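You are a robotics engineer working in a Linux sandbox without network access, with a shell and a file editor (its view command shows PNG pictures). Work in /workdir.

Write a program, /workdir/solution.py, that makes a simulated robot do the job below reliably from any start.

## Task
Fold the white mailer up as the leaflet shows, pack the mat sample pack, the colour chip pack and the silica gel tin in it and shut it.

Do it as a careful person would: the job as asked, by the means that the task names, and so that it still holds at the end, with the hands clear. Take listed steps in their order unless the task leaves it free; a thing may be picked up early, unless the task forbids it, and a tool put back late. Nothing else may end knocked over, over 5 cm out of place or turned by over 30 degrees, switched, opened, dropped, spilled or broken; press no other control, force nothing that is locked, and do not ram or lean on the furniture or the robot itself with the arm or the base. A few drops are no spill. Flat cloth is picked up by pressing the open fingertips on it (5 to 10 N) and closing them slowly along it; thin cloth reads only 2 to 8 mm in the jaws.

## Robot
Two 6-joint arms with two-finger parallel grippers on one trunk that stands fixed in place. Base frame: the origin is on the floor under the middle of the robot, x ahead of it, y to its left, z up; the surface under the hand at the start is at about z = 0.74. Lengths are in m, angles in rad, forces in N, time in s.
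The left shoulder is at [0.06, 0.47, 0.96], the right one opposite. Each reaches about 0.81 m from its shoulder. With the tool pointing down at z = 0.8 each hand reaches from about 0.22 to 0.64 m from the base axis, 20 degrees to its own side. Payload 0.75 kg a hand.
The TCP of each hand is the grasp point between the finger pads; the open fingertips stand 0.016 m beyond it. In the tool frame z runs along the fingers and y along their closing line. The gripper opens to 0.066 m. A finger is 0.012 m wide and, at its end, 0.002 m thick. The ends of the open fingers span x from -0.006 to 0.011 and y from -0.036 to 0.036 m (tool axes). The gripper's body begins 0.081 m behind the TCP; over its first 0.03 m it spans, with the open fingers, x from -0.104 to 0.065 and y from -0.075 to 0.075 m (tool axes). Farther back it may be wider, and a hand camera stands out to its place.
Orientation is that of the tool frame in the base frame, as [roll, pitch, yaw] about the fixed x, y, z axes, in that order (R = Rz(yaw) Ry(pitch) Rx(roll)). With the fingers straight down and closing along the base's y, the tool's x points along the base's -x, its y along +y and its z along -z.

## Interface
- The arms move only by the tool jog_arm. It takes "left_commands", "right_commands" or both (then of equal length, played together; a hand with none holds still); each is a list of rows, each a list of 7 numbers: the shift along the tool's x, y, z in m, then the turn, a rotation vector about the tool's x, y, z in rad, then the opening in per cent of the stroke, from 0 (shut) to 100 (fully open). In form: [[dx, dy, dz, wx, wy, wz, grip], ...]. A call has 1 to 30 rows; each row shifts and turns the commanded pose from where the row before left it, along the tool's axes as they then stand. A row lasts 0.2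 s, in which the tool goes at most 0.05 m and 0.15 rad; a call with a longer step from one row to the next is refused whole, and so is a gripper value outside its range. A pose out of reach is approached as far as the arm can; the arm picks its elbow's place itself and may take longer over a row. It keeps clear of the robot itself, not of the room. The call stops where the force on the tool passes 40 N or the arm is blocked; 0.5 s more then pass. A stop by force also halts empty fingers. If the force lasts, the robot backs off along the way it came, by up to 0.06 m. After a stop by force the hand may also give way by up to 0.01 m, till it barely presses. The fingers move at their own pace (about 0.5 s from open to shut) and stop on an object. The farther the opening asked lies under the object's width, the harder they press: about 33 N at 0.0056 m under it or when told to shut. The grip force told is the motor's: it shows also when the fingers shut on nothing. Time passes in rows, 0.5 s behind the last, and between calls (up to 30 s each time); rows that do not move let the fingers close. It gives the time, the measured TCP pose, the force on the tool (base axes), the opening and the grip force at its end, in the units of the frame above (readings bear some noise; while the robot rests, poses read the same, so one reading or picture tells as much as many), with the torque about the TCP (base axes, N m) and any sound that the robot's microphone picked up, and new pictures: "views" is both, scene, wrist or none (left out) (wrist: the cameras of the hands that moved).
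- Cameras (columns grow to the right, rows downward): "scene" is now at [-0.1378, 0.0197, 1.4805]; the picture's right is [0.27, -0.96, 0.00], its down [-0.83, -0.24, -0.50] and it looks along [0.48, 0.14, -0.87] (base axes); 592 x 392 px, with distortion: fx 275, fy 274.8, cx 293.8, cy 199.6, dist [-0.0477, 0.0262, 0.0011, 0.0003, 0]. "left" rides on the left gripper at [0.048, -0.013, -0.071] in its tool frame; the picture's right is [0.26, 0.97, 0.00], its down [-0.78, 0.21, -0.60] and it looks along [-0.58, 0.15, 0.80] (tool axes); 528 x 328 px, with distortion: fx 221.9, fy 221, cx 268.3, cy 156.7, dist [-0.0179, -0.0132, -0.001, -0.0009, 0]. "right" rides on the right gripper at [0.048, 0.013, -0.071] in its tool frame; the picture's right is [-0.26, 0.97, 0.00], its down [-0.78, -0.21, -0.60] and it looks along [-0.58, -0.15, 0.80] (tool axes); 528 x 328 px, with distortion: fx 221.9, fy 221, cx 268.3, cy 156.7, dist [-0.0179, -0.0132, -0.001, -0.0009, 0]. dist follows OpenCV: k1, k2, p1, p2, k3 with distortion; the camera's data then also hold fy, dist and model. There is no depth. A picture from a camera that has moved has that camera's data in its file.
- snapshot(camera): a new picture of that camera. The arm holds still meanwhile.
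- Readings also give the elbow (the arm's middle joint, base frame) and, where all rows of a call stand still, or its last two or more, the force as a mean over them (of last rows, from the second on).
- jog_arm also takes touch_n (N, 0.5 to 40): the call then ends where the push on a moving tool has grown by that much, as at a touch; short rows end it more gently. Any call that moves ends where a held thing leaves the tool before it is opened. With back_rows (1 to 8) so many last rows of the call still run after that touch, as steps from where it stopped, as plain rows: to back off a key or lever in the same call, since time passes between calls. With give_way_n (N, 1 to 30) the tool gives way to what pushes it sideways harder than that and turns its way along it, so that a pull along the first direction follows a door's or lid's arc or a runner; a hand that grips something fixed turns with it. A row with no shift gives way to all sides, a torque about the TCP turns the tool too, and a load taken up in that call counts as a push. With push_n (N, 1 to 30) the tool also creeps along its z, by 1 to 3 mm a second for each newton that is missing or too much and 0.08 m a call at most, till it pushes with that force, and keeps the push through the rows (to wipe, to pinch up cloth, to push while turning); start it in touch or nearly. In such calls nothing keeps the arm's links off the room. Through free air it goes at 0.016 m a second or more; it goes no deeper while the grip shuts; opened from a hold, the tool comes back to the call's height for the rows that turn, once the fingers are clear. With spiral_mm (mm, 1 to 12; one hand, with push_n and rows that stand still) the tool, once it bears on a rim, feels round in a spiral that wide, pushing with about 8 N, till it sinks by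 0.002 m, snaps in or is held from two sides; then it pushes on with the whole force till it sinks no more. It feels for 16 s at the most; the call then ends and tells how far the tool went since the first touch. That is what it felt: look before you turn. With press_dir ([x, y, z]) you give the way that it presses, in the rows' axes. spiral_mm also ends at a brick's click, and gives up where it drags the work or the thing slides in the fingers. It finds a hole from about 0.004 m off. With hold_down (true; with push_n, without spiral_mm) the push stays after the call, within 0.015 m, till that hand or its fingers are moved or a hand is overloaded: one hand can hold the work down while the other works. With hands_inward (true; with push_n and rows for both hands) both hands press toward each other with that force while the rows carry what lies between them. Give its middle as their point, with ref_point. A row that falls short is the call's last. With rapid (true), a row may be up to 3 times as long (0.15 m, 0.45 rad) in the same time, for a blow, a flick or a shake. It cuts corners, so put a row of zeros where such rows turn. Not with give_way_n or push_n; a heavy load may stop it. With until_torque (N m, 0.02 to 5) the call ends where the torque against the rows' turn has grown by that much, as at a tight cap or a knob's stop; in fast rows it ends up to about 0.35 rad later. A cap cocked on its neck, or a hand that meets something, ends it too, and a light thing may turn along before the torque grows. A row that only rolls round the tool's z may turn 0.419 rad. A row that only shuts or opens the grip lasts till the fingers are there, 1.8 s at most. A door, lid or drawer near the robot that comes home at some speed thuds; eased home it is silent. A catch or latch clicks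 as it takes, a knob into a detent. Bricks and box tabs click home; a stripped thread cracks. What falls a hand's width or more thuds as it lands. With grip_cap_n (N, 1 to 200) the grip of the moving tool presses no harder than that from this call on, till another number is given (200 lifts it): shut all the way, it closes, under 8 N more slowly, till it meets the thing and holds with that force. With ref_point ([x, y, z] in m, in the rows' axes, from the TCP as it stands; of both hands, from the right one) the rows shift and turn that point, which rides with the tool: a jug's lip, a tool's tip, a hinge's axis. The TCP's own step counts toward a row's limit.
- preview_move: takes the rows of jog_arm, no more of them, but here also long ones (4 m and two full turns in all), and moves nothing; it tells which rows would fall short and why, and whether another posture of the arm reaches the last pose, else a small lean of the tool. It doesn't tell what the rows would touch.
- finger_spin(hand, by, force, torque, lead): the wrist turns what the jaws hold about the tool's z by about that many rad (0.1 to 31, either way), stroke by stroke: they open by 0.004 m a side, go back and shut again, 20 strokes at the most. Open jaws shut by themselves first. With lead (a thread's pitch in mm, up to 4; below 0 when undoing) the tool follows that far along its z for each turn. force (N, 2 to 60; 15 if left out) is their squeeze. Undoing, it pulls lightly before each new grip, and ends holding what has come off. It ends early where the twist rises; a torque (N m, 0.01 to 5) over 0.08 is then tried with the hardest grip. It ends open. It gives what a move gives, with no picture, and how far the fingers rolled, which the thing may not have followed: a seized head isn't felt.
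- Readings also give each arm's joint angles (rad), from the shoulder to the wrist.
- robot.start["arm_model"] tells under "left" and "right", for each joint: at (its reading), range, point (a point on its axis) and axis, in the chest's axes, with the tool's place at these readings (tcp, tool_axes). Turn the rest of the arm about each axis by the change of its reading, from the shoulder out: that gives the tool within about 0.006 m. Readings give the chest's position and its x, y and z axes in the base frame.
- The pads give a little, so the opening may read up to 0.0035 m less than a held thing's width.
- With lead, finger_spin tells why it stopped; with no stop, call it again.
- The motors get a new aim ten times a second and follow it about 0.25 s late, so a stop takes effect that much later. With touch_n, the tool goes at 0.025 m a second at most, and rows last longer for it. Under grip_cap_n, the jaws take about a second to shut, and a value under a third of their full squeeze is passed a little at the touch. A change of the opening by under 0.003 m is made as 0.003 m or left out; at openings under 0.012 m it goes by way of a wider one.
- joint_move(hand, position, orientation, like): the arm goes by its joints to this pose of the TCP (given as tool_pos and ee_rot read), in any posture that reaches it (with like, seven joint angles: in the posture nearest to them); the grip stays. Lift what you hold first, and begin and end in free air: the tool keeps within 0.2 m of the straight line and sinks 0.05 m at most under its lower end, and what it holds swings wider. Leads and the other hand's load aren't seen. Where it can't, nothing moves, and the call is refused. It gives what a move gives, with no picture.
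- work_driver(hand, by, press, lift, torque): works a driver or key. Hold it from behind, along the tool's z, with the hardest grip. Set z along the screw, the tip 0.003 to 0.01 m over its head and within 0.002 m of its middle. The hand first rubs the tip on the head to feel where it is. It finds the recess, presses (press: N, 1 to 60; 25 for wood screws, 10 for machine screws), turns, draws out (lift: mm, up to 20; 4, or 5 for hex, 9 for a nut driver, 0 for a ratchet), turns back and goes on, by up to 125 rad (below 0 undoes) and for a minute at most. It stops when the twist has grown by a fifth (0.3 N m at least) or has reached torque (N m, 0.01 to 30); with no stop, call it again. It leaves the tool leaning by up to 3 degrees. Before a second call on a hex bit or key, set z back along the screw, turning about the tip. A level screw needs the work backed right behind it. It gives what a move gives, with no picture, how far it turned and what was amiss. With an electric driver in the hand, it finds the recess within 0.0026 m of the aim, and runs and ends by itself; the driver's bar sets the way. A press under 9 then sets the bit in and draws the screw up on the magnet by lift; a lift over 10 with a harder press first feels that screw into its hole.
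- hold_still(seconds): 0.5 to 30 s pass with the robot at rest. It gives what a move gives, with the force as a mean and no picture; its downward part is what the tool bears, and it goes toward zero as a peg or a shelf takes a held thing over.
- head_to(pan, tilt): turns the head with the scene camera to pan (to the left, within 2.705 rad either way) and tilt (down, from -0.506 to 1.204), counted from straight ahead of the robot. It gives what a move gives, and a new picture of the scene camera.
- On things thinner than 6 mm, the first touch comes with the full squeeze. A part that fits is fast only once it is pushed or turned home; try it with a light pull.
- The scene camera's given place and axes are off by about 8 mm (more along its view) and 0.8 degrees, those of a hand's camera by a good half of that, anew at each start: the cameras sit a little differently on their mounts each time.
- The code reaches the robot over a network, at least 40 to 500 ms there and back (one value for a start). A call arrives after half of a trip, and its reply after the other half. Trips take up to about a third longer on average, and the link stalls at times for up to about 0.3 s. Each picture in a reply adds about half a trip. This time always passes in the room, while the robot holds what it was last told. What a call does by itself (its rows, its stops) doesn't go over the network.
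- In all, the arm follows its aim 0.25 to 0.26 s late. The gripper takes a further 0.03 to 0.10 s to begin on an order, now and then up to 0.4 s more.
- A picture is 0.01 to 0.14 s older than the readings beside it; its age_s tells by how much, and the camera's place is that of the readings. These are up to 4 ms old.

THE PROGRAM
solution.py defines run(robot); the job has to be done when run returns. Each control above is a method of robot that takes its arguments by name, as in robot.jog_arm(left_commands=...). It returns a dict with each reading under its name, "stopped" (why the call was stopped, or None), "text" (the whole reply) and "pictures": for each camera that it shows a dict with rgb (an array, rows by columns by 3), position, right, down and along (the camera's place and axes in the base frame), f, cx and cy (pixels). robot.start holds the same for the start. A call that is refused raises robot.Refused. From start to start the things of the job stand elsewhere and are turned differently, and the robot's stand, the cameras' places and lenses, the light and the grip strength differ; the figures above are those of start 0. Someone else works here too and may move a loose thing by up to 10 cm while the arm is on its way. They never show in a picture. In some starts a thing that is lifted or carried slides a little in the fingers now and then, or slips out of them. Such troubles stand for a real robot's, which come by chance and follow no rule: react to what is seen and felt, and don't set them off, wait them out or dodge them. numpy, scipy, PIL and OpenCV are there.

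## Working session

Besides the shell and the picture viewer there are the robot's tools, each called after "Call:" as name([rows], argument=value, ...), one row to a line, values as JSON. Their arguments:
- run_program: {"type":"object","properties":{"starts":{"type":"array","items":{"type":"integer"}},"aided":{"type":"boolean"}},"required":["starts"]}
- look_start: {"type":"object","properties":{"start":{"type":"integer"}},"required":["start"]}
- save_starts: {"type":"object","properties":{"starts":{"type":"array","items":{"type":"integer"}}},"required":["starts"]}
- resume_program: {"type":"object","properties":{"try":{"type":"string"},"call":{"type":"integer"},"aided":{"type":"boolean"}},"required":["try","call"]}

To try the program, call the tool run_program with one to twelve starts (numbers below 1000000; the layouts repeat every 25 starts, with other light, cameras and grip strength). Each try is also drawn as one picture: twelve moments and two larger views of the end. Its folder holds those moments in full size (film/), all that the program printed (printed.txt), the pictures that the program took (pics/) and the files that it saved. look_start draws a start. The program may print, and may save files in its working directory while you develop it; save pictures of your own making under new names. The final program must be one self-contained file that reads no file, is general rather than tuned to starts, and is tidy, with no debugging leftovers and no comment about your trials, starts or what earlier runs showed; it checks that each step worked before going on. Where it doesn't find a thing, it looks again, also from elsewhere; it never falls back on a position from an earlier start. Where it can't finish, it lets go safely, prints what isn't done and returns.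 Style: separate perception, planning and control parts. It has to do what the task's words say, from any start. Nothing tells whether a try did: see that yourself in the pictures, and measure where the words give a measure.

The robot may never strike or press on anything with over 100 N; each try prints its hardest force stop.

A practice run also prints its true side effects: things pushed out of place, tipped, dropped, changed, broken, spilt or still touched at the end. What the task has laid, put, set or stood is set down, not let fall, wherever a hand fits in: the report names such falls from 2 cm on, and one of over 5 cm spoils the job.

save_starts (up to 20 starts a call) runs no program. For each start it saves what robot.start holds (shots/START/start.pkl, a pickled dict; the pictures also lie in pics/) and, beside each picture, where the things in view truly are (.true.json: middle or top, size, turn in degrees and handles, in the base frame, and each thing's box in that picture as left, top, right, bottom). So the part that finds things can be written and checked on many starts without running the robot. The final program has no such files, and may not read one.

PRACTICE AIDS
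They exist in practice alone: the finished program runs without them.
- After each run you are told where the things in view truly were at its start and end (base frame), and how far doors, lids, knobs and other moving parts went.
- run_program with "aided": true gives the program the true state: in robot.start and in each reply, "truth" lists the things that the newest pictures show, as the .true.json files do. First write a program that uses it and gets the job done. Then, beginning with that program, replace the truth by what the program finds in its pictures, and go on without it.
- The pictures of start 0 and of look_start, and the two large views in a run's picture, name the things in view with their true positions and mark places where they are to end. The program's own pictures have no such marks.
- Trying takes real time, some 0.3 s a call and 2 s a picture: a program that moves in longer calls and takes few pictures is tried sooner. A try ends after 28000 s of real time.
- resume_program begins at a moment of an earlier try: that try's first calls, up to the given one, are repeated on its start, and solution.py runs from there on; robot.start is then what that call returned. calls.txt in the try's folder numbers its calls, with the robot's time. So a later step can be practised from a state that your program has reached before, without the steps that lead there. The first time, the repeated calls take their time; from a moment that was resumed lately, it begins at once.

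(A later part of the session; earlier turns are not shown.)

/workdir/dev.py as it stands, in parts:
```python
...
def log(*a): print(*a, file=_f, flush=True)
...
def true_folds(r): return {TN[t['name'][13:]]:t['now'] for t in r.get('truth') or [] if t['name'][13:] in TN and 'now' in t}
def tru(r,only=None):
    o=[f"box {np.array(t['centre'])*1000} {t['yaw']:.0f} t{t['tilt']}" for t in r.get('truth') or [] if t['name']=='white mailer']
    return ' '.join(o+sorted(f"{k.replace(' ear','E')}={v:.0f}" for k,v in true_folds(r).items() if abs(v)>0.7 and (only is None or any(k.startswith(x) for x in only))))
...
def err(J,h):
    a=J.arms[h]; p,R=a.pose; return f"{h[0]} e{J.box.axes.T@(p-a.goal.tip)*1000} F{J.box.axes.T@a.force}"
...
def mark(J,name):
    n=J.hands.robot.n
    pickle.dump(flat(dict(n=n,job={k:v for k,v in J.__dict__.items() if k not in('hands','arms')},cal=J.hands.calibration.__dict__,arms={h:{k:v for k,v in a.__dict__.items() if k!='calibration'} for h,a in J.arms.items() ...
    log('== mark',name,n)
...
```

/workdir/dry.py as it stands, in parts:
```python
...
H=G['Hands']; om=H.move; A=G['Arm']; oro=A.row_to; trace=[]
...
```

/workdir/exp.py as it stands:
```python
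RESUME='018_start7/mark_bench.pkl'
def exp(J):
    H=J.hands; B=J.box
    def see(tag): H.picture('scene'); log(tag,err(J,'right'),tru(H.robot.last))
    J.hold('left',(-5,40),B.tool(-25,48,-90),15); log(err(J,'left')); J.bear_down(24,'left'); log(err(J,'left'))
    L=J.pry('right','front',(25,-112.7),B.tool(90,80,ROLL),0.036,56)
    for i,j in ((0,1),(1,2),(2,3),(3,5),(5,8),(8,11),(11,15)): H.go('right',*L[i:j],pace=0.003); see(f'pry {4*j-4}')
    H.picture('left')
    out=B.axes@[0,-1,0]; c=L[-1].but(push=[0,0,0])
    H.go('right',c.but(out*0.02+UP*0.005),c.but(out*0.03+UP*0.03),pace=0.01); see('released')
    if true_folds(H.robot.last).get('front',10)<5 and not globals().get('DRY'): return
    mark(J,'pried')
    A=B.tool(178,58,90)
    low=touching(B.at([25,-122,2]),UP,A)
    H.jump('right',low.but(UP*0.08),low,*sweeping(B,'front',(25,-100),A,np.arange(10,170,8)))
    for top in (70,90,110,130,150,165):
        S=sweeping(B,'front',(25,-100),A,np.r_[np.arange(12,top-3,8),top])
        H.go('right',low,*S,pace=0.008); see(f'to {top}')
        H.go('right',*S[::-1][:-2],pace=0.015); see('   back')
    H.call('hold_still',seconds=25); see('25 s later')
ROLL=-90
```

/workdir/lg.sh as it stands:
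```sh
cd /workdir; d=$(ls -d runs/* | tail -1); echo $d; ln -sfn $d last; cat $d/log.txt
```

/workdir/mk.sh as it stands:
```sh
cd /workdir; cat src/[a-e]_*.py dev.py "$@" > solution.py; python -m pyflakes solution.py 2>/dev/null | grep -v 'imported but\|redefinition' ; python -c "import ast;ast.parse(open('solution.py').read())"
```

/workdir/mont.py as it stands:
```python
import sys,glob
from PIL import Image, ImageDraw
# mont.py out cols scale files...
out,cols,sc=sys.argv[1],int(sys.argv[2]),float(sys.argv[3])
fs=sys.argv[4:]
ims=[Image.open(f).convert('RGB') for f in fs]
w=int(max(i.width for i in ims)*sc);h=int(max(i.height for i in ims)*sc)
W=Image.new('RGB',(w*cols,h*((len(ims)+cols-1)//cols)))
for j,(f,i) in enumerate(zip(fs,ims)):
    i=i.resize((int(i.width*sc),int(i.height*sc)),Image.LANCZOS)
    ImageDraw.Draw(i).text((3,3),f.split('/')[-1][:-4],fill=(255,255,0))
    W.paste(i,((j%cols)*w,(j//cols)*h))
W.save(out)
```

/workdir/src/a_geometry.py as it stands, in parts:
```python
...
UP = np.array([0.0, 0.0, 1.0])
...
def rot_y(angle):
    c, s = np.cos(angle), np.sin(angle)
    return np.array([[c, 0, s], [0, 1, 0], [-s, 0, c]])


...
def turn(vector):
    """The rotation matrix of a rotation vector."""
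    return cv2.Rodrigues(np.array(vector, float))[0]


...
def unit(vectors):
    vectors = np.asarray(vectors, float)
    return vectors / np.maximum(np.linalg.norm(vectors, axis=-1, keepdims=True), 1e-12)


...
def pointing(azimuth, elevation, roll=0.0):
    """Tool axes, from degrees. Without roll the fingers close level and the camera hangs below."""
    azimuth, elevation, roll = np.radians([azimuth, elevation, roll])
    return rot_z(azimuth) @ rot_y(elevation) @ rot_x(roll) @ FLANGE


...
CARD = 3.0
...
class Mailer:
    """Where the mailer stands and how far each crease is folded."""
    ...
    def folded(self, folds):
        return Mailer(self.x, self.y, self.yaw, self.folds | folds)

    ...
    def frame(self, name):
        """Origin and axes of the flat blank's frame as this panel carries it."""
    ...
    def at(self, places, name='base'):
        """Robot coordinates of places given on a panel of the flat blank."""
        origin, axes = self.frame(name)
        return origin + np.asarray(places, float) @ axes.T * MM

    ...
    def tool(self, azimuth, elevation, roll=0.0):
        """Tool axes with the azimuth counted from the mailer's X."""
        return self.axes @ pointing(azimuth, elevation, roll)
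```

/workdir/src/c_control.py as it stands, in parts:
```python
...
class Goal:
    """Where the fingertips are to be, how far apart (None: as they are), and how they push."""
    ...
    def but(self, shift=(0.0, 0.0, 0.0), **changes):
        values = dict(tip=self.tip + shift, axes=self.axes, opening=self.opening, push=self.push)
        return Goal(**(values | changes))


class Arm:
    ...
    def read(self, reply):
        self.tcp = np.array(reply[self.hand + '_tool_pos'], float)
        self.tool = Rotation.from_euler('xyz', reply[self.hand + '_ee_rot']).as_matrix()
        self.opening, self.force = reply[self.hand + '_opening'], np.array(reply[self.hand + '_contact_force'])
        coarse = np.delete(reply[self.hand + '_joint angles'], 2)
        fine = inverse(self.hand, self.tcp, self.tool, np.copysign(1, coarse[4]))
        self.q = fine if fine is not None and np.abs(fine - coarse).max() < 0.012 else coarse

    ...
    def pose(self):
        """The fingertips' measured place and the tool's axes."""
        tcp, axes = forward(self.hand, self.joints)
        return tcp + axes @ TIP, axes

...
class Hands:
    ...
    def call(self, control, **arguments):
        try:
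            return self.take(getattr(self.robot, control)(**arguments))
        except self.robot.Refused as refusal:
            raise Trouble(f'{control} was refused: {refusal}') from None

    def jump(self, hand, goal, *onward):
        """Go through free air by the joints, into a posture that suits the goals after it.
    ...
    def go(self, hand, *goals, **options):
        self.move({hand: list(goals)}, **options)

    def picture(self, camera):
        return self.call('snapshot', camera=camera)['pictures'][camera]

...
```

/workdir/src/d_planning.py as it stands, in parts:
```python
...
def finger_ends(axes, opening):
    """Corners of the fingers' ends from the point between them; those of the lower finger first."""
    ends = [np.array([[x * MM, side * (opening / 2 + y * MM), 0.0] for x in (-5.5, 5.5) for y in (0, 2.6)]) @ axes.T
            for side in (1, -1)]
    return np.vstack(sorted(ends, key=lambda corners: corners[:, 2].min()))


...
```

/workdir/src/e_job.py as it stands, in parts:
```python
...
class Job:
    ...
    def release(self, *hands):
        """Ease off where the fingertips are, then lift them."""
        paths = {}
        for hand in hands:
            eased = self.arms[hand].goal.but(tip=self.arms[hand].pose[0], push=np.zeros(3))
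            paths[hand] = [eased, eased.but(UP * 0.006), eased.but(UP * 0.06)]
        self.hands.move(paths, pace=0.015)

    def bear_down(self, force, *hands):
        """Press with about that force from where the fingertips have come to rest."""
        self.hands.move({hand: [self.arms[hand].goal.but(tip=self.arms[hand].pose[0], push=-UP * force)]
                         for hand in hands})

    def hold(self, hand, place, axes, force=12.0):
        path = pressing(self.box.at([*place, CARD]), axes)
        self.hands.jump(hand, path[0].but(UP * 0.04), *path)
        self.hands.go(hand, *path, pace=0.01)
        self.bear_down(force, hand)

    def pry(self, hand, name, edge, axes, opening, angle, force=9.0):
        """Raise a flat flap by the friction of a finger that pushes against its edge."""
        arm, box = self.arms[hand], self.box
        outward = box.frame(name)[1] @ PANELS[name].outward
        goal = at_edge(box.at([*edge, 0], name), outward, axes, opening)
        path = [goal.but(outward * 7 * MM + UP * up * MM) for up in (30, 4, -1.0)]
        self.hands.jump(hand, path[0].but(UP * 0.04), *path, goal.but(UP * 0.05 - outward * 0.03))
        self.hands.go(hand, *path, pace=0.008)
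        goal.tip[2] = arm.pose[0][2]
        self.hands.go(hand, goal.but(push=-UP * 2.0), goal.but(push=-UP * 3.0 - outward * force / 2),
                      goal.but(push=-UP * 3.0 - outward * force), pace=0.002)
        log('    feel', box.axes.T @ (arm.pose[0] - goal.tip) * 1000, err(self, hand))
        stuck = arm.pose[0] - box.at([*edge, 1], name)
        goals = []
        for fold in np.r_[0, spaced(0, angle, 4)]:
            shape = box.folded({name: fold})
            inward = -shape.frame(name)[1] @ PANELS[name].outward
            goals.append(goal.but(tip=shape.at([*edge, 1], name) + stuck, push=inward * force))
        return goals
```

Call:
resume_program(try="018_start7", call=60, aided=true)

```text
start 7: the program ran to its end; ended at 139 s after 24 calls; force stops 0; side effects: sm box is still touched; picture: runs/019_start7/film.png
truly, at the start (base frame, m): white mailer middle [0.354, 0.041, 0.741], turned -92.0 degrees; mat sample pack middle [0.621, -0.254, 0.748], turned 118.0 degrees; white mailer inside top [0.358, 0.041, 0.743], turned -92.0 degrees; colour chip pack middle [0.417, 0.331, 0.748], turned -97.0 degrees; silica gel tin middle [0.554, 0.305, 0.748], turned -56.0 degrees; white mailer left inner wall middle [0.36, 0.237, 0.741], turned to 0.0 degrees (shut 90.0, open 0.0); white mailer right front ear middle [0.269, -0.075, 0.741], turned to -0.0 degrees (shut 90.0, open 0.0); white mailer right outer wall middle [0.351, -0.088, 0.741], turned to -0.0 degrees (shut 90.0, open 0.0); white mailer left wall top middle [0.359, 0.204, 0.741], turned to 0.0 degrees (shut 90.0, open 0.0); white mailer right wall top middle [0.35, -0.122, 0.741], turned to 0.0 degrees (shut 90.0, open 0.0); white mailer right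 inner wall middle [0.349, -0.155, 0.741], turned to 0.0 degrees (shut 90.0, open 0.0); white mailer front wall middle [0.272, 0.043, 0.741], turned to -0.0 degrees (shut 90.0, open 0.0); white mailer left back ear middle [0.439, 0.156, 0.741], turned to 0.0 degrees (shut 90.0, open 0.0); white mailer left outer wall middle [0.358, 0.17, 0.741], turned to -0.0 degrees (shut 90.0, open 0.0); white mailer left lid wing middle [0.522, 0.145, 0.741], turned to 0.0 degrees (shut 90.0, open 0.0); white mailer right back ear middle [0.433, -0.079, 0.741], turned to 0.0 degrees (shut 90.0, open 0.0)
truly, at the end (base frame, m): white mailer middle [0.388, 0.007, 0.741], turned -95.0 degrees; mat sample pack middle [0.621, -0.254, 0.748], turned 118.0 degrees; white mailer inside top [0.392, 0.006, 0.743], turned -95.0 degrees; colour chip pack middle [0.417, 0.331, 0.748], turned -97.0 degrees; silica gel tin middle [0.554, 0.305, 0.748], turned -56.0 degrees; white mailer back wall middle [0.471, -0.001, 0.741], turned to 0.0 degrees (shut 90.0, open 0.0); white mailer front wall middle [0.306, 0.014, 0.742], turned to -0.0 degrees (shut 90.0, open 0.0); white mailer left back ear middle [0.48, 0.117, 0.742], turned to 0.1 degrees (shut 90.0, open 0.0); white mailer lid middle [0.552, -0.008, 0.742], turned to -0.0 degrees (shut 90.0, open 0.0); white mailer left outer wall middle [0.4, 0.135, 0.741], turned to 0.0 degrees (shut 90.0, open 0.0); white mailer right front ear middle [0.296, -0.103, 0.742], turned to 0.0 degrees (shut 90.0, open 0.0); white mailer right back ear middle [0.458, -0.118, 0.742], turned to 0.0 degrees (shut 90.0, open 0.0); white mailer right outer wall middle [0.376, -0.122, 0.742], turned to 0.0 degrees (shut 90.0, open 0.0); white mailer left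 wall top middle [0.403, 0.169, 0.742], turned to 0.0 degrees (shut 90.0, open 0.0); white mailer left front ear middle [0.318, 0.132, 0.742], turned to 0.0 degrees (shut 90.0, open 0.0); white mailer right lid wing middle [0.542, -0.117, 0.742], turned to 0.0 degrees (shut 90.0, open 0.0)
truly, parts that move: white mailer left inner wall turns from 90 (shut) to 0 (open) degrees: 0 at the start, 0 to 0 on the way, 0 at the end; white mailer right front ear turns from 90 (shut) to 0 (open) degrees: -0 at the start, -0 to -0 on the way, 0 at the end; white mailer right outer wall turns from 90 (shut) to 0 (open) degrees: -0 at the start, -0 to -0 on the way, 0 at the end; white mailer left wall top turns from 90 (shut) to 0 (open) degrees: 0 at the start, 0 to 0 on the way, 0 at the end; white mailer right wall top turns from 90 (shut) to 0 (open) degrees: 0 at the start, 0 to 0 on the way, 0 at the end; white mailer right inner wall turns from 90 (shut) to 0 (open) degrees: 0 at the start, 0 to 0 on the way, 0 at the end; white mailer front wall turns from 90 (shut) to 0 (open) degrees: -0 at the start, -0 to 0.1 on the way, -0 at the end; white mailer left back ear turns from 90 (shut) to 0 (open) degrees: 0 at the start, 0 to 0.1 on the way, 0.1 at the end
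```

```bash
cd /workdir && sh lg.sh
```

```text
runs/019_start7
l e[-0.5 -0.4 -1.2] F[-1.8 -4.3  7.9]
l e[-0.   0.  -0.1] F[-0.2  1.1 19.9]
    feel [11.9 28.3  0.4] r e[11.9 28.3  0.4] F[ 3.5 -1.   0.3]
pry 0 r e[ 9.  25.   3.2] F[-6.4  2.3 -2.3] box [388.   7. 741.] -95 t0
pry 4 r e[10.1 24.5  1.7] F[-4.9  1.9 -2.2] box [388.   7. 741.] -95 t0
pry 8 r e[13.7 23.2 -1.2] F[ 0.4  0.5 -2.1] box [388.   7. 741.] -95 t0
pry 16 r e[10.7 22.9 -2.3] F[ 0.  -0.2 -2.7] box [388.   7. 741.] -95 t0
pry 28 r e[11.1 20.3 -4.3] F[-1.4  0.1 -2.6] box [388.   7. 741.] -95 t0
pry 40 r e[11.9 17.1 -7.1] F[-0.3  0.6 -2.7] box [388.   7. 741.] -95 t0
pry 56 r e[10.5 10.6 -8.2] F[ 1.7 -0.6 -2.3] box [388.   7. 741.] -95 t0
released r e[ 1.3 -0.4 -0.8] F[-5.   2.2 -2.3] box [388.   7. 741.] -95 t0
calls 84 time 18
```

```bash
cd /workdir && ls last/pics last/film; python mont.py v/m0.png 2 1.3 $(ls last/pics/*left.png | tail -1) $(ls last/pics/*scene.png | sed -n 2p)
```

```text
last/film:
00_80s.png
01_86s.png
02_98s.png
03_104s.png
04_111s.png
05_125s.png
06_126s.png
07_129s.png
08_131s.png
09_133s.png
10_138s.png
11_139s.png

last/pics:
091_scene.json
091_scene.png
093_scene.json
093_scene.png
095_scene.json
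095_scene.png
097_scene.json
097_scene.png
099_scene.json
099_scene.png
101_scene.json
101_scene.png
103_scene.json
103_scene.png
104_left.json
104_left.png
106_scene.json
106_scene.png
```

View /workdir/v/m0.png

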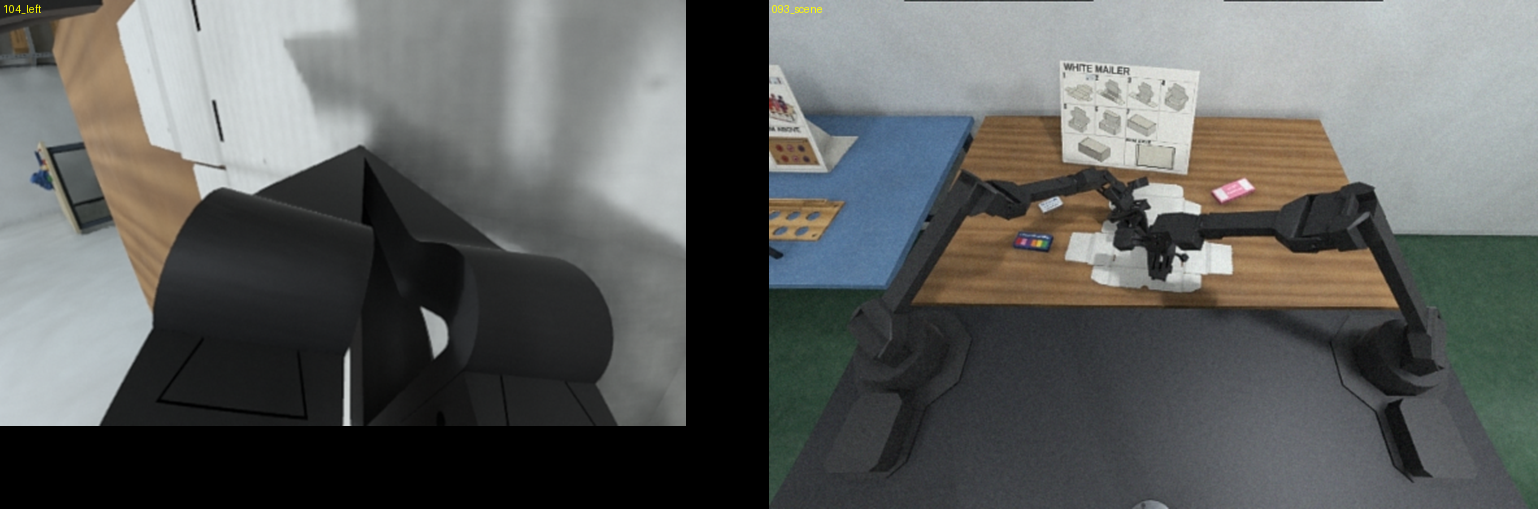

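```bash
cd /workdir && python - <<'E'
s=open('src/e_job.py').read()
a=s.index("        goal.tip[2] = arm.pose"); b=s.index("        stuck =")
s=s[:a]+'''        self.bear_down(9.0, hand)
        log('    down', box.axes.T @ (arm.pose[0] - goal.tip) * 1000, err(self, hand))
        goal.tip[2] = arm.goal.tip[2]
        self.hands.go(hand, goal.but(push=-UP * 9.0 - outward * force), pace=0.002)
        log('    feel', box.axes.T @ (arm.pose[0] - goal.tip) * 1000, err(self, hand))
        self.hands.go(hand, goal.but(push=-UP * 4.0 - outward * force), pace=0.002)
        log('    feel', box.axes.T @ (arm.pose[0] - goal.tip) * 1000, err(self, hand))
'''+s[b:]
open('src/e_job.py','w').write(s)
E
sh mk.sh exp.py; python dry.py 3
```

```text
25 s later  
calls 113 time 7
```

Call:
resume_program(try="018_start7", call=60, aided=true)

```text
start 7: the program ran to its end; ended at 138 s after 26 calls; force stops 0; side effects: sm box is still touched; picture: runs/020_start7/film.png
truly, at the start (base frame, m): white mailer middle [0.354, 0.041, 0.741], turned -92.0 degrees; mat sample pack middle [0.621, -0.254, 0.748], turned 118.0 degrees; white mailer inside top [0.358, 0.041, 0.743], turned -92.0 degrees; colour chip pack middle [0.417, 0.331, 0.748], turned -97.0 degrees; silica gel tin middle [0.554, 0.305, 0.748], turned -56.0 degrees; white mailer left inner wall middle [0.36, 0.237, 0.741], turned to 0.0 degrees (shut 90.0, open 0.0); white mailer right front ear middle [0.269, -0.075, 0.741], turned to -0.0 degrees (shut 90.0, open 0.0); white mailer right outer wall middle [0.351, -0.088, 0.741], turned to -0.0 degrees (shut 90.0, open 0.0); white mailer left wall top middle [0.359, 0.204, 0.741], turned to 0.0 degrees (shut 90.0, open 0.0); white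 mailer right wall top middle [0.35, -0.122, 0.741], turned to 0.0 degrees (shut 90.0, open 0.0); white mailer right inner wall middle [0.349, -0.155, 0.741], turned to 0.0 degrees (shut 90.0, open 0.0); white mailer front wall middle [0.272, 0.043, 0.741], turned to -0.0 degrees (shut 90.0, open 0.0); white mailer left back ear middle [0.439, 0.156, 0.741], turned to 0.0 degrees (shut 90.0, open 0.0); white mailer left outer wall middle [0.358, 0.17, 0.741], turned to -0.0 degrees (shut 90.0, open 0.0); white mailer left lid wing middle [0.522, 0.145, 0.741], turned to 0.0 degrees (shut 90.0, open 0.0); white mailer right back ear middle [0.433, -0.079, 0.741], turned to 0.0 degrees (shut 90.0, open 0.0)
truly, at the end (base frame, m): white mailer middle [0.389, 0.007, 0.741], turned -95.0 degrees; mat sample pack middle [0.621, -0.254, 0.748], turned 118.0 degrees; white mailer inside top [0.393, 0.006, 0.743], turned -95.0 degrees; colour chip pack middle [0.417, 0.331, 0.748], turned -97.0 degrees; silica gel tin middle [0.554, 0.305, 0.748], turned -56.0 degrees; white mailer back wall middle [0.472, -0.001, 0.742], turned to 0.1 degrees (shut 90.0, open 0.0); white mailer front wall middle [0.306, 0.014, 0.742], turned to 0.7 degrees (shut 90.0, open 0.0); white mailer left back ear middle [0.48, 0.117, 0.742], turned to 0.1 degrees (shut 90.0, open 0.0); white mailer lid middle [0.552, -0.008, 0.742], turned to 0.0 degrees (shut 90.0, open 0.0); white mailer left outer wall middle [0.4, 0.135, 0.742], turned to 0.1 degrees (shut 90.0, open 0.0); white mailer right back ear middle [0.46, -0.118, 0.742], turned to 0.0 degrees (shut 90.0, open 0.0); white mailer right front ear middle [0.297, -0.104, 0.742], turned to 0.0 degrees (shut 90.0, open 0.0); white mailer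 right outer wall middle [0.377, -0.122, 0.742], turned to 0.0 degrees (shut 90.0, open 0.0); white mailer left wall top middle [0.403, 0.169, 0.742], turned to 0.0 degrees (shut 90.0, open 0.0); white mailer left front ear middle [0.318, 0.131, 0.742], turned to 0.0 degrees (shut 90.0, open 0.0); white mailer right lid wing middle [0.543, -0.117, 0.742], turned to 0.0 degrees (shut 90.0, open 0.0)
truly, parts that move: white mailer left inner wall turns from 90 (shut) to 0 (open) degrees: 0 at the start, 0 to 0 on the way, 0 at the end; white mailer right front ear turns from 90 (shut) to 0 (open) degrees: -0 at the start, -0 to -0 on the way, 0 at the end; white mailer right outer wall turns from 90 (shut) to 0 (open) degrees: -0 at the start, -0 to -0 on the way, 0 at the end; white mailer left wall top turns from 90 (shut) to 0 (open) degrees: 0 at the start, 0 to 0 on the way, 0 at the end; white mailer right wall top turns from 90 (shut) to 0 (open) degrees: 0 at the start, 0 to 0 on the way, 0 at the end; white mailer right inner wall turns from 90 (shut) to 0 (open) degrees: 0 at the start, 0 to 0 on the way, 0 at the end; white mailer front wall turns from 90 (shut) to 0 (open) degrees: -0 at the start, -0 to 1.6 on the way, 0.7 at the end; white mailer left back ear turns from 90 (shut) to 0 (open) degrees: 0 at the start, 0 to 0.1 on the way, 0.1 at the end
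```

```bash
cd /workdir && sh lg.sh
```

```text
runs/020_start7
l e[ 0.1  0.1 -1.4] F[ 1.1 -0.1  8.6]
l e[-0.  -0.  -0.1] F[-0.4 -0.2 19. ]
    down [-0.1 -8.8 -2.8] r e[ 1.2 -0.9 -2.2] F[0.4 0.3 3.2]
    feel [ 2.2  0.3 -1.7] r e[ 2.2  0.3 -1.7] F[ 6.7 -9.6  7.1]
    feel [ 2.1  0.3 -1.5] r e[ 2.1  0.3 -1.5] F[ 0.2 -7.  -1.5]
pry 0 r e[-0.2  0.1 -0. ] F[-4.6 -5.1 -1.9] box [388.   7. 741.] -95 t0
pry 4 r e[ 0.1 -0.2 -2.5] F[-7.3 -4.5 -3.9] box [388.   7. 741.] -95 t0 front=2
pry 8 r e[ 2.4 -0.1 -2.3] F[-1.9 -0.9 -3.2] box [389.   6. 741.] -95 t0
pry 16 r e[11.3 24.4 -2.6] F[ 0.2 -0.1 -2.6] box [389.   6. 741.] -95 t0
pry 28 r e[10.1 21.  -4.2] F[-1.8  0.1 -2.6] box [389.   7. 741.] -95 t0
pry 40 r e[11.6 17.9 -6.5] F[ 0.2 -0.6 -3. ] box [389.   7. 741.] -95 t0
pry 56 r e[10.  12.1 -8.7] F[-0.3  0.1 -2.5] box [389.   7. 741.] -95 t0
released r e[ 0.2  1.  -0.2] F[-4.7  1.1 -2.1] box [389.   7. 741.] -95 t0
calls 86 time 17
```

```bash
cd /workdir && python - <<'E'
s=open('exp.py').read()
s=s.replace("J.bear_down(24,'left'); log(err(J,'left'))","J.bear_down(30,'left'); H.go('left',J.arms['left'].goal.but(push=-UP*30+B.axes@[0,-5,0])); log(err(J,'left'))").replace("0.036,56)","0.036,56,18)")
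open('exp.py','w').write(s)
E
sh mk.sh exp.py; python dry.py 3
```

```text
25 s later  
calls 114 time 6
```

Call:
resume_program(try="018_start7", call=60, aided=true)

```text
start 7: the program ran to its end; ended at 129 s after 15 calls; force stops 1, the hardest at 40 N; side effects: sm box is still touched; picture: runs/021_start7/film.png
truly, at the start (base frame, m): white mailer middle [0.354, 0.041, 0.741], turned -92.0 degrees; mat sample pack middle [0.621, -0.254, 0.748], turned 118.0 degrees; white mailer inside top [0.358, 0.041, 0.743], turned -92.0 degrees; colour chip pack middle [0.417, 0.331, 0.748], turned -97.0 degrees; silica gel tin middle [0.554, 0.305, 0.748], turned -56.0 degrees; white mailer left inner wall middle [0.36, 0.237, 0.741], turned to 0.0 degrees (shut 90.0, open 0.0); white mailer right front ear middle [0.269, -0.075, 0.741], turned to -0.0 degrees (shut 90.0, open 0.0); white mailer right outer wall middle [0.351, -0.088, 0.741], turned to -0.0 degrees (shut 90.0, open 0.0); white mailer left wall top middle [0.359, 0.204, 0.741], turned to 0.0 degrees (shut 90.0, open 0.0); white mailer right wall top middle [0.35, -0.122, 0.741], turned to 0.0 degrees (shut 90.0, open 0.0); white mailer right inner wall middle [0.349, -0.155, 0.741], turned to 0.0 degrees (shut 90.0, open 0.0); white mailer front wall middle [0.272, 0.043, 0.741], turned to -0.0 degrees (shut 90.0, open 0.0); white mailer left back ear middle [0.439, 0.156, 0.741], turned to 0.0 degrees (shut 90.0, open 0.0); white mailer left outer wall middle [0.358, 0.17, 0.741], turned to -0.0 degrees (shut 90.0, open 0.0); white mailer left lid wing middle [0.522, 0.145, 0.741], turned to 0.0 degrees (shut 90.0, open 0.0); white mailer right back ear middle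 [0.433, -0.079, 0.741], turned to 0.0 degrees (shut 90.0, open 0.0)
truly, at the end (base frame, m): white mailer middle [0.395, 0.005, 0.741], turned -92.0 degrees; mat sample pack middle [0.621, -0.254, 0.748], turned 118.0 degrees; white mailer inside top [0.399, 0.005, 0.743], turned -92.0 degrees; colour chip pack middle [0.417, 0.331, 0.748], turned -97.0 degrees; silica gel tin middle [0.554, 0.305, 0.748], turned -56.0 degrees; white mailer front wall middle [0.312, 0.009, 0.742], turned to 0.6 degrees (shut 90.0, open 0.0); white mailer back wall middle [0.478, 0.002, 0.742], turned to 0.1 degrees (shut 90.0, open 0.0); white mailer right front ear middle [0.308, -0.109, 0.742], turned to 0.0 degrees (shut 90.0, open 0.0); white mailer left back ear middle [0.481, 0.12, 0.742], turned to 0.1 degrees (shut 90.0, open 0.0); white mailer lid middle [0.559, -0.001, 0.742], turned to -0.2 degrees (shut 90.0, open 0.0); white mailer left outer wall middle [0.4, 0.134, 0.742], turned to 0.6 degrees (shut 90.0, open 0.0); white mailer right back ear middle [0.471, -0.116, 0.742], turned to 0.4 degrees (shut 90.0, open 0.0); white mailer left front ear middle [0.318, 0.127, 0.742], turned to 0.0 degrees (shut 90.0, open 0.0); white mailer right outer wall middle [0.39, -0.123, 0.742], turned to 0.4 degrees (shut 90.0, open 0.0); white mailer left lid wing middle [0.563, 0.108, 0.742], turned to 0.0 degrees (shut 90.0, open 0.0); white mailer left wall top middle [0.401, 0.168, 0.742], turned to 0.0 degrees (shut 90.0, open 0.0)
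truly, parts that move: white mailer left inner wall turns from 90 (shut) to 0 (open) degrees: 0 at the start, 0 to 0 on the way, 0 at the end; white mailer right front ear turns from 90 (shut) to 0 (open) degrees: -0 at the start, -0 to -0 on the way, 0 at the end; white mailer right outer wall turns from 90 (shut) to 0 (open) degrees: -0 at the start, -0 to 0.4 on the way, 0.4 at the end; white mailer left wall top turns from 90 (shut) to 0 (open) degrees: 0 at the start, 0 to 0 on the way, 0 at the end; white mailer right wall top turns from 90 (shut) to 0 (open) degrees: 0 at the start, 0 to 0 on the way, 0 at the end; white mailer right inner wall turns from 90 (shut) to 0 (open) degrees: 0 at the start, 0 to 0 on the way, 0 at the end; white mailer front wall turns from 90 (shut) to 0 (open) degrees: -0 at the start, -0 to 3.9 on the way, 0.6 at the end; white mailer left back ear turns from 90 (shut) to 0 (open) degrees: 0 at the start, 0 to 0.1 on the way, 0.1 at the end
```

```bash
cd /workdir && sh lg.sh
```

```text
runs/021_start7
l e[ 0.1 -0.  -1.4] F[ 1.1 -0.1  8.6]
l e[-0.3 -0.1 -0.1] F[-0.4  4.2 25.9]
    down [ 1.8 -9.7 -2.6] r e[ 3.6 -1.1 -4.1] F[ 2.4 -1.3  1.4]
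    feel [ 5.   0.8 -3.4] r e[ 5.   0.8 -3.4] F[  8.2 -15.5   3.7]
    feel [ 4.8  1.2 -1.9] r e[ 4.8  1.2 -1.9] F[  6.3 -15.9  -1.4]
pry 0 r e[-0.8  0.3 -0.3] F[ -7.5 -11.6  -2.6] box [389.   7. 741.] -95 t0 front=1
pry 4 r e[-0.3  0.5 -1.2] F[ -6.9 -10.7  -4. ] box [389.   7. 741.] -95 t0 front=4
   ! 75 stopped in row 2 (left hand): the force on the tool passed its limit at 40 N (the readings are from after the stop); the commanded pose is now the measured one
Traceback (most recent call last):
  File "solution.py", line 993, in run
    try: exp(J)
         ~~~^^^
  File "solution.py", line 1003, in exp
    for i,j in ((0,1),(1,2),(2,3),(3,5),(5,8),(8,11),(11,15)): H.go('right',*L[i:j],pace=0.003); see(f'pry {4*j-4}')
                                                               ~~~~^^^^^^^^^^^^^^^^^^^^^^^^^^^^
  File "solution.py", line 722, in go
    self.move({hand: list(goals)}, **options)
    ~~~~~~~~~^^^^^^^^^^^^^^^^^^^^^^^^^^^^^^^^
  File "solution.py", line 719, in move
    raise Trouble(f'a move ended early: {reply["stopped"] or "out of reach"}')
<run_path>.Trouble: a move ended early: stopped in row 2 (left hand): the force on the tool passed its limit at 40 N (the readings are from after the stop); the commanded pose is now the measured one

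calls 75 time 13
```

```bash
cd /workdir && cat > exp.py <<'E'
RESUME='018_start7/mark_bench.pkl'
def exp(J):
    H=J.hands; B=J.box; a=J.arms['right']
    def see(tag): H.picture('scene'); log(tag,err(J,'right'),f'o{a.opening*1000:.1f} g{r_grip[0]}',tru(H.robot.last))
    r_grip=[0]
    def go(*g,**k): H.go('right',*g,**k); r_grip[0]=H.robot.last.get('right_grasp_force')
    out=B.axes@[1,0,0]
    def pose(foot,tilt,opening,cmd,push):
        A=B.axes@rot_y(np.radians(-tilt))@pointing(90,90,0)
        y=A[:,1]*np.sign(A[:,1]@out)
        return Goal(foot+y*opening/2,A,cmd,push)
    foot=B.at([86,-77,CARD])
    g=pose(foot,-2.9,0.062,0.062,[0,0,0])
    H.jump('right',g.but(UP*0.07),g,pose(foot,40,0.056,0,[0,0,0]))
    go(g.but(UP*0.03),g.but(UP*0.005),g.but(-UP*0.0015),pace=0.008); see('down')
    J.bear_down(12,'right'); J.bear_down(20,'right'); see('pressed')
    foot=a.pose[0]-(g.tip-foot)
    go(pose(foot,-2.9,0.057,0,-UP*20),grip_cap_n=10); go(a.goal); see('closed')
    o=a.opening; foot=a.pose[0]-(pose(foot,-2.9,o,0,[0,0,0]).tip-foot)
    for t in (0,3,6,10,15,20,27,35,42):
        go(pose(foot,t,o,0,-UP*20),pace=0.004); see(f't{t}')
    go(a.goal.but(opening=0.066)); J.release('right'); see('released')
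E
sh mk.sh exp.py; python dry.py 3
```

```text
released  o66.0 g0.0 
calls 90 time 1
```

Call:
resume_program(try="018_start7", call=60, aided=true)

```text
start 7: the program ran to its end; ended at 138 s after 30 calls; force stops 0; side effects: none; picture: runs/022_start7/film.png
truly, at the start (base frame, m): white mailer middle [0.354, 0.041, 0.741], turned -92.0 degrees; mat sample pack middle [0.621, -0.254, 0.748], turned 118.0 degrees; white mailer inside top [0.358, 0.041, 0.743], turned -92.0 degrees; colour chip pack middle [0.417, 0.331, 0.748], turned -97.0 degrees; silica gel tin middle [0.554, 0.305, 0.748], turned -56.0 degrees; white mailer left inner wall middle [0.36, 0.237, 0.741], turned to 0.0 degrees (shut 90.0, open 0.0); white mailer right front ear middle [0.269, -0.075, 0.741], turned to -0.0 degrees (shut 90.0, open 0.0); white mailer right outer wall middle [0.351, -0.088, 0.741], turned to -0.0 degrees (shut 90.0, open 0.0); white mailer left wall top middle [0.359, 0.204, 0.741], turned to 0.0 degrees (shut 90.0, open 0.0); white mailer right wall top middle [0.35, -0.122, 0.741], turned to 0.0 degrees (shut 90.0, open 0.0); white mailer right inner wall middle [0.349, -0.155, 0.741], turned to 0.0 degrees (shut 90.0, open 0.0); white mailer front wall middle [0.272, 0.043, 0.741], turned to -0.0 degrees (shut 90.0, open 0.0); white mailer left back ear middle [0.439, 0.156, 0.741], turned to 0.0 degrees (shut 90.0, open 0.0); white mailer left outer wall middle [0.358, 0.17, 0.741], turned to -0.0 degrees (shut 90.0, open 0.0); white mailer left lid wing middle [0.522, 0.145, 0.741], turned to 0.0 degrees (shut 90.0, open 0.0); white mailer right back ear middle [0.433, -0.079, 0.741], turned to 0.0 degrees (shut 90.0,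 open 0.0)
truly, at the end (base frame, m): white mailer middle [0.393, 0.016, 0.742], turned -96.0 degrees; mat sample pack middle [0.621, -0.254, 0.748], turned 118.0 degrees; colour chip pack middle [0.417, 0.331, 0.748], turned -97.0 degrees; silica gel tin middle [0.554, 0.305, 0.748], turned -56.0 degrees; white mailer right front ear middle [0.3, -0.092, 0.748], turned to 15.6 degrees (shut 90.0, open 0.0); white mailer right outer wall middle [0.38, -0.112, 0.742], turned to 0.2 degrees (shut 90.0, open 0.0); white mailer right wall top middle [0.376, -0.146, 0.742], turned to 0.0 degrees (shut 90.0, open 0.0); white mailer front wall middle [0.31, 0.025, 0.742], turned to 0.0 degrees (shut 90.0, open 0.0); white mailer right inner wall middle [0.373, -0.179, 0.742], turned to -0.0 degrees (shut 90.0, open 0.0); white mailer right back ear middle [0.462, -0.109, 0.742], turned to 0.0 degrees (shut 90.0, open 0.0); white mailer back wall middle [0.475, 0.008, 0.742], turned to -0.0 degrees (shut 90.0, open 0.0); white mailer left front ear middle [0.324, 0.142, 0.742], turned to 0.0 degrees (shut 90.0, open 0.0); white mailer right lid wing middle [0.545, -0.109, 0.742], turned to 0.0 degrees (shut 90.0, open 0.0); white mailer left outer wall middle [0.406, 0.145, 0.742], turned to -0.0 degrees (shut 90.0, open 0.0); white mailer lid middle [0.556, 0.0, 0.741], turned to 0.0 degrees (shut 90.0, open 0.0); white mailer left back ear middle [0.486, 0.126, 0.742], turned to 0.1 degrees (shut 90.0, open 0.0)
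truly, parts that move: white mailer left inner wall turns from 90 (shut) to 0 (open) degrees: 0 at the start, 0 to 0 on the way, 0 at the end; white mailer right front ear turns from 90 (shut) to 0 (open) degrees: -0 at the start, -0 to 46.5 on the way, 15.6 at the end; white mailer right outer wall turns from 90 (shut) to 0 (open) degrees: -0 at the start, -0 to 0.3 on the way, 0.2 at the end; white mailer left wall top turns from 90 (shut) to 0 (open) degrees: 0 at the start, 0 to 0 on the way, 0 at the end; white mailer right wall top turns from 90 (shut) to 0 (open) degrees: 0 at the start, 0 to 0 on the way, 0 at the end; white mailer right inner wall turns from 90 (shut) to 0 (open) degrees: 0 at the start, 0 to 0 on the way, -0 at the end; white mailer front wall turns from 90 (shut) to 0 (open) degrees: -0 at the start, -0 to 0.1 on the way, 0 at the end; white mailer left back ear turns from 90 (shut) to 0 (open) degrees: 0 at the start, 0 to 0.1 on the way, 0.1 at the end
```

```bash
cd /workdir && sh lg.sh
```

```text
runs/022_start7
down r e[-1.1 -0.7  0.9] F[ 0.5 -0.1  2.7] o61.7 g0.1 box [388.   7. 741.] -95 t0
pressed r e[ 0.1 -0.1 -0.1] F[-1.3  1.7 13.8] o61.7 g0.1 box [388.   7. 742.] -95 t0
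closed r e[ 2.2 -0.4  0.2] F[ 5.7 -2.1 13.9] o60.5 g8.9 box [388.   6. 742.] -95 t0
t0 r e[-0.1 -0.3 -0.2] F[ 1.9 -1.2 11.4] o60.5 g8.6 box [388.   6. 742.] -95 t0 frontE+=4
t3 r e[ 0.2 -0.7 -0.2] F[ 1.8 -0.2  9.8] o59.2 g8.1 box [388.   6. 742.] -95 t0 frontE+=8
t6 r e[ 2.2 -1.1 -0.7] F[ 4.3 -1.9 10.6] o54.5 g7.9 box [388.   6. 742.] -95 t0 frontE+=11
t10 r e[ 2.9 -1.5 -1.3] F[ 6.  -1.5 11.4] o53.0 g8.2 box [388.   6. 742.] -95 t0 frontE+=16
t15 r e[ 5.3 -1.4 -2.6] F[ 6.  -2.6 10.1] o45.7 g8.5 box [388.   8. 742.] -95 t0 frontE+=20
t20 r e[ 5.6 -1.6 -3.3] F[ 6.5 -2.7  9.6] o45.7 g9.5 box [388.   8. 742.] -95 t0 frontE+=24
t27 r e[ 5.7 -1.6 -3.8] F[ 8.2 -2.7 10. ] o43.2 g8.1 box [389.   9. 742.] -95 t0 frontE+=32
t35 r e[ 5.2 -1.  -4. ] F[ 9.1 -2.5  8.2] o39.5 g6.1 box [390.  11. 742.] -95 t0 frontE+=40
t42 r e[ 4.2  0.4 -3. ] F[ 9.4 -2.4  8.8] o34.8 g7.5 box [391.  13. 742.] -96 t0 frontE+=46
released r e[-0.1  0.6 -0.6] F[-2.4  0.8 -2.8] o66.0 g0.0 box [393.  16. 742.] -96 t0 frontE+=16
calls 90 time 29
```

```bash
cd /workdir && cat >> dev.py <<'E'
def true_box(J):
    r=J.hands.robot.last
    if globals().get('DRY'): return J.box
    t=[t for t in r['truth'] if t['name']=='white mailer'][0]
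    J.box=Mailer(t['centre'][0],t['centre'][1],np.radians(t['yaw']),J.box.folds|true_folds(r)); return J.box
E
cat > exp.py <<'E'
RESUME='018_start7/mark_bench.pkl'
def exp(J):
    H=J.hands; B=J.box; a=J.arms['right']
    def see(tag): g=H.robot.last.get('right_grasp_force'); H.picture('scene'); log(tag,err(J,'right'),f'o{a.opening*1000:.1f} g{g}',tru(H.robot.last))
    def go(*g,**k): H.go('right',*g,**k)
    out=B.axes@[0,-1,0]
    def pose(foot,tilt,opening,cmd,push):
        A=turn(np.cross(out,UP)*np.radians(tilt))@B.tool(0,90,0)
        y=A[:,1]*np.sign(A[:,1]@out)
        return Goal(foot+y*opening/2,A,cmd,push)
    foot=B.at([50,-49.2,CARD])
    g=pose(foot,-2.8,0.066,0.066,[0,0,0])
    H.jump('right',g.but(UP*0.07),g,pose(foot,40,0.056,0,[0,0,0]))
    go(g.but(UP*0.03),g.but(UP*0.005),g.but(-UP*0.0015),pace=0.008); see('down')
    J.bear_down(12,'right'); J.bear_down(28,'right'); see('pressed')
    foot=a.pose[0]-(g.tip-foot)
    go(pose(foot,-2.8,0.063,0,-UP*28),grip_cap_n=10); go(a.goal); see('closed')
    o=a.opening; foot=a.pose[0]-(pose(foot,-2.8,o,0,[0,0,0]).tip-foot)
    for t in (0,3,6,10,20,30,42):
        go(pose(foot,t,o,0,-UP*28),pace=0.004); see(f't{t}')
    go(a.goal.but(opening=0.066),grip_cap_n=200); J.release('right'); see('released'); mark(J,'pried')
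    B=true_box(J); th=B.folds['front'] if not globals().get('DRY') else 15
    if th<5: return
    J.hold('left',(-25,42),B.tool(-25,48,-90),12); J.bear_down(20,'left')
    A=B.tool(90,72,-90); o=0.03
    y=A[:,1]*np.sign(A[:,1][2]); u=unit(-A[:,2]-0.087*y)
    def sw(f,N=0):
        S=B.folded({'front':f}); e=S.frame('front')[1]
        tip=S.at([40,-112.7,0],'front')-u*0.012 if f<67 else S.at([40,-100.7,0],'front')
        if f>100: tip=tip-(np.min(finger_ends(A,o)[:4]@-e[:,2])-(-y*o/2)@-e[:,2])*e[:,2]*-1
        return Goal(tip+y*o/2,A,o,e[:,1]*N)
    s0=sw(th)
    H.jump('right',s0.but(UP*0.07+out*0.006),s0,*[sw(f) for f in range(30,170,10)])
    go(s0.but(UP*0.03+out*0.008),s0.but(out*0.006),s0,sw(th,4),pace=0.006); see('at edge')
    go(*[sw(f,4*(f<45)) for f in np.arange(th+4,66,5)],pace=0.004); see('66')
    for top in (70,90,110,130,150,165):
        go(*[sw(f) for f in np.r_[np.arange(max(66,top-45),top-3,8),top]],pace=0.008); see(f'to {top}')
        go(*[sw(f) for f in np.arange(top,top-50,-10)],sw(top-50).but(out*0.012),pace=0.015); see('   back')
    H.call('hold_still',seconds=25); see('25 s later')
E
sh mk.sh exp.py; python dry.py 3
```

```text
25 s later  o66.0 g0.0 
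calls 121 time 3
```

Call:
resume_program(try="018_start7", call=60, aided=true)

```text
start 7: the program ran to its end; ended at 133 s after 24 calls; force stops 1, the hardest at 44 N; side effects: none; picture: runs/023_start7/film.png
truly, at the start (base frame, m): white mailer middle [0.354, 0.041, 0.741], turned -92.0 degrees; mat sample pack middle [0.621, -0.254, 0.748], turned 118.0 degrees; white mailer inside top [0.358, 0.041, 0.743], turned -92.0 degrees; colour chip pack middle [0.417, 0.331, 0.748], turned -97.0 degrees; silica gel tin middle [0.554, 0.305, 0.748], turned -56.0 degrees; white mailer left inner wall middle [0.36, 0.237, 0.741], turned to 0.0 degrees (shut 90.0, open 0.0); white mailer right front ear middle [0.269, -0.075, 0.741], turned to -0.0 degrees (shut 90.0, open 0.0); white mailer right outer wall middle [0.351, -0.088, 0.741], turned to -0.0 degrees (shut 90.0, open 0.0); white mailer left wall top middle [0.359, 0.204, 0.741], turned to 0.0 degrees (shut 90.0, open 0.0); white mailer right wall top middle [0.35, -0.122, 0.741], turned to 0.0 degrees (shut 90.0, open 0.0); white mailer right inner wall middle [0.349, -0.155, 0.741], turned to 0.0 degrees (shut 90.0, open 0.0); white mailer front wall middle [0.272, 0.043, 0.741], turned to -0.0 degrees (shut 90.0, open 0.0); white mailer left back ear middle [0.439, 0.156, 0.741], turned to 0.0 degrees (shut 90.0, open 0.0); white mailer left outer wall middle [0.358, 0.17, 0.741], turned to -0.0 degrees (shut 90.0, open 0.0); white mailer left lid wing middle [0.522, 0.145, 0.741], turned to 0.0 degrees (shut 90.0, open 0.0); white mailer right back ear middle [0.433, -0.079, 0.741], turned to 0.0 degrees (shut 90.0, open 0.0)
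truly, at the end (base frame, m): white mailer middle [0.379, 0.007, 0.742], turned -95.0 degrees; mat sample pack middle [0.621, -0.254, 0.748], turned 118.0 degrees; white mailer inside top [0.383, 0.006, 0.743], turned -95.0 degrees; colour chip pack middle [0.417, 0.331, 0.748], turned -97.0 degrees; silica gel tin middle [0.554, 0.305, 0.748], turned -56.0 degrees; white mailer front wall middle [0.296, 0.014, 0.742], turned to 0.0 degrees (shut 90.0, open 0.0); white mailer right front ear middle [0.287, -0.104, 0.742], turned to 0.9 degrees (shut 90.0, open 0.0); white mailer right outer wall middle [0.367, -0.122, 0.742], turned to 0.1 degrees (shut 90.0, open 0.0); white mailer right wall top middle [0.364, -0.156, 0.742], turned to -0.0 degrees (shut 90.0, open 0.0); white mailer right inner wall middle [0.361, -0.189, 0.742], turned to -0.0 degrees (shut 90.0, open 0.0); white mailer left front ear middle [0.308, 0.131, 0.742], turned to 0.9 degrees (shut 90.0, open 0.0); white mailer back wall middle [0.461, -0.001, 0.742], turned to -0.0 degrees (shut 90.0, open 0.0); white mailer right back ear middle [0.449, -0.118, 0.742], turned to 0.0 degrees (shut 90.0, open 0.0); white mailer left outer wall middle [0.39, 0.135, 0.742], turned to 0.3 degrees (shut 90.0, open 0.0); white mailer left wall top middle [0.393, 0.169, 0.742], turned to -0.0 degrees (shut 90.0, open 0.0); white mailer left back ear middle [0.471, 0.117, 0.742], turned to 0.1 degrees (shut 90.0, open 0.0)
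truly, parts that move: white mailer left inner wall turns from 90 (shut) to 0 (open) degrees: 0 at the start, 0 to 0 on the way, 0 at the end; white mailer right front ear turns from 90 (shut) to 0 (open) degrees: -0 at the start, -0 to 0.9 on the way, 0.9 at the end; white mailer right outer wall turns from 90 (shut) to 0 (open) degrees: -0 at the start, -0 to 0.3 on the way, 0.1 at the end; white mailer left wall top turns from 90 (shut) to 0 (open) degrees: 0 at the start, 0 to 0 on the way, -0 at the end; white mailer right wall top turns from 90 (shut) to 0 (open) degrees: 0 at the start, 0 to 0 on the way, -0 at the end; white mailer right inner wall turns from 90 (shut) to 0 (open) degrees: 0 at the start, 0 to 0 on the way, -0 at the end; white mailer front wall turns from 90 (shut) to 0 (open) degrees: -0 at the start, -0 to 0.1 on the way, 0 at the end; white mailer left back ear turns from 90 (shut) to 0 (open) degrees: 0 at the start, 0 to 0.1 on the way, 0.1 at the end
```

```bash
cd /workdir && sh lg.sh
```

```text
runs/023_start7
down r e[-0.5  0.   0.5] F[1.4 0.  6.8] o65.8 g0.1 box [388.   6. 742.] -95 t0
pressed r e[ 0.4 -0.1 -0.3] F[ 0.3  0.9 23. ] o65.3 g0.0 box [388.   6. 742.] -95 t0
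closed r e[-1.  -9.8 -0.5] F[ 4.3 -5.1 28. ] o48.0 g7.8 box [387.   7. 741.] -95 t0
t0 r e[-0.3  0.  -0.5] F[ 5.9 -2.8 22. ] o47.5 g8.0 box [387.   7. 741.] -95 t0
t3 r e[-0.8  4.  -0.1] F[ 2.7 -0.7 20. ] o38.0 g0.1 box [386.   7. 742.] -95 t0
t6 r e[ 0.8 10.7 -0.8] F[-0.7  2.7 17.1] o17.3 g0.9 box [382.   5. 742.] -96 t0
t10 r e[ 2.6 13.2 -2.9] F[-1.6  3.6 15.7] o0.0 g23.8 box [377.   3. 742.] -96 t0
t20 r e[ 4.   9.6 -5.9] F[-0.   2.5 14.7] o0.0 g23.2 box [374.   1. 742.] -96 t0
t30 r e[ 4.9  7.2 -9. ] F[ 0.1  1.1 11.3] o0.0 g23.3 box [372.   0. 742.] -96 t0
t42 r e[  5.9   3.5 -11.9] F[ 2.5 -2.2 11.2] o0.0 g23.7 box [371.  -1. 742.] -96 t0
   ! 84 stopped in row 1 (right hand): the force on the tool passed its limit at 44 N (the readings are from after the stop); the commanded pose is now the measured one
Traceback (most recent call last):
  File "solution.py", line 993, in run
    try: exp(J)
         ~~~^^^
  File "solution.py", line 1022, in exp
    go(a.goal.but(opening=0.066),grip_cap_n=200); J.release('right'); see('released'); mark(J,'pried')
    ~~^^^^^^^^^^^^^^^^^^^^^^^^^^^^^^^^^^^^^^^^^^
  File "solution.py", line 1006, in go
    def go(*g,**k): H.go('right',*g,**k)
                    ~~~~^^^^^^^^^^^^^^^^
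  File "solution.py", line 722, in go
    self.move({hand: list(goals)}, **options)
    ~~~~~~~~~^^^^^^^^^^^^^^^^^^^^^^^^^^^^^^^^
  File "solution.py", line 719, in move
    raise Trouble(f'a move ended early: {reply["stopped"] or "out of reach"}')
<run_path>.Trouble: a move ended early: stopped in row 1 (right hand): the force on the tool passed its limit at 44 N (the readings are from after the stop); the commanded pose is now the measured one

calls 84 time 17
```

```bash
cd /workdir && sed -i 's/-2\.8,/-1.2,/g' exp.py && python - <<'E'
s=open('exp.py').read()
s=s.replace("f'o{a.opening*1000:.1f} g{g}'","f'o{a.opening*1000:.1f} g{g} tilt{np.degrees(np.arcsin(a.pose[1][2,1])):.1f} T{tq}'").replace("g=H.robot.last.get('right_grasp_force');","g=H.robot.last.get('right_grasp_force'); tq=H.robot.last.get('right_torque');")
s=s.replace("        go(pose(foot,t,o,0,-UP*28),pace=0.004); see(f't{t}')\n","        go(pose(foot,t,o,0,-UP*28),pace=0.004); see(f't{t}')\n        if t>3 and a.opening<0.02: return\n")
s=s.replace("go(a.goal.but(opening=0.066),grip_cap_n=200); J.release('right')","go(a.goal.but(tip=a.pose[0],push=-UP*3)); go(a.goal.but(opening=0.066),grip_cap_n=200); J.release('right')")
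open('exp.py','w').write(s)
E
sh mk.sh exp.py; python dry.py 3
```

```text
25 s later  o66.0 g0.0 tilt-18.0 T[0.02, 0.02, 0.02] 
calls 122 time 2
```

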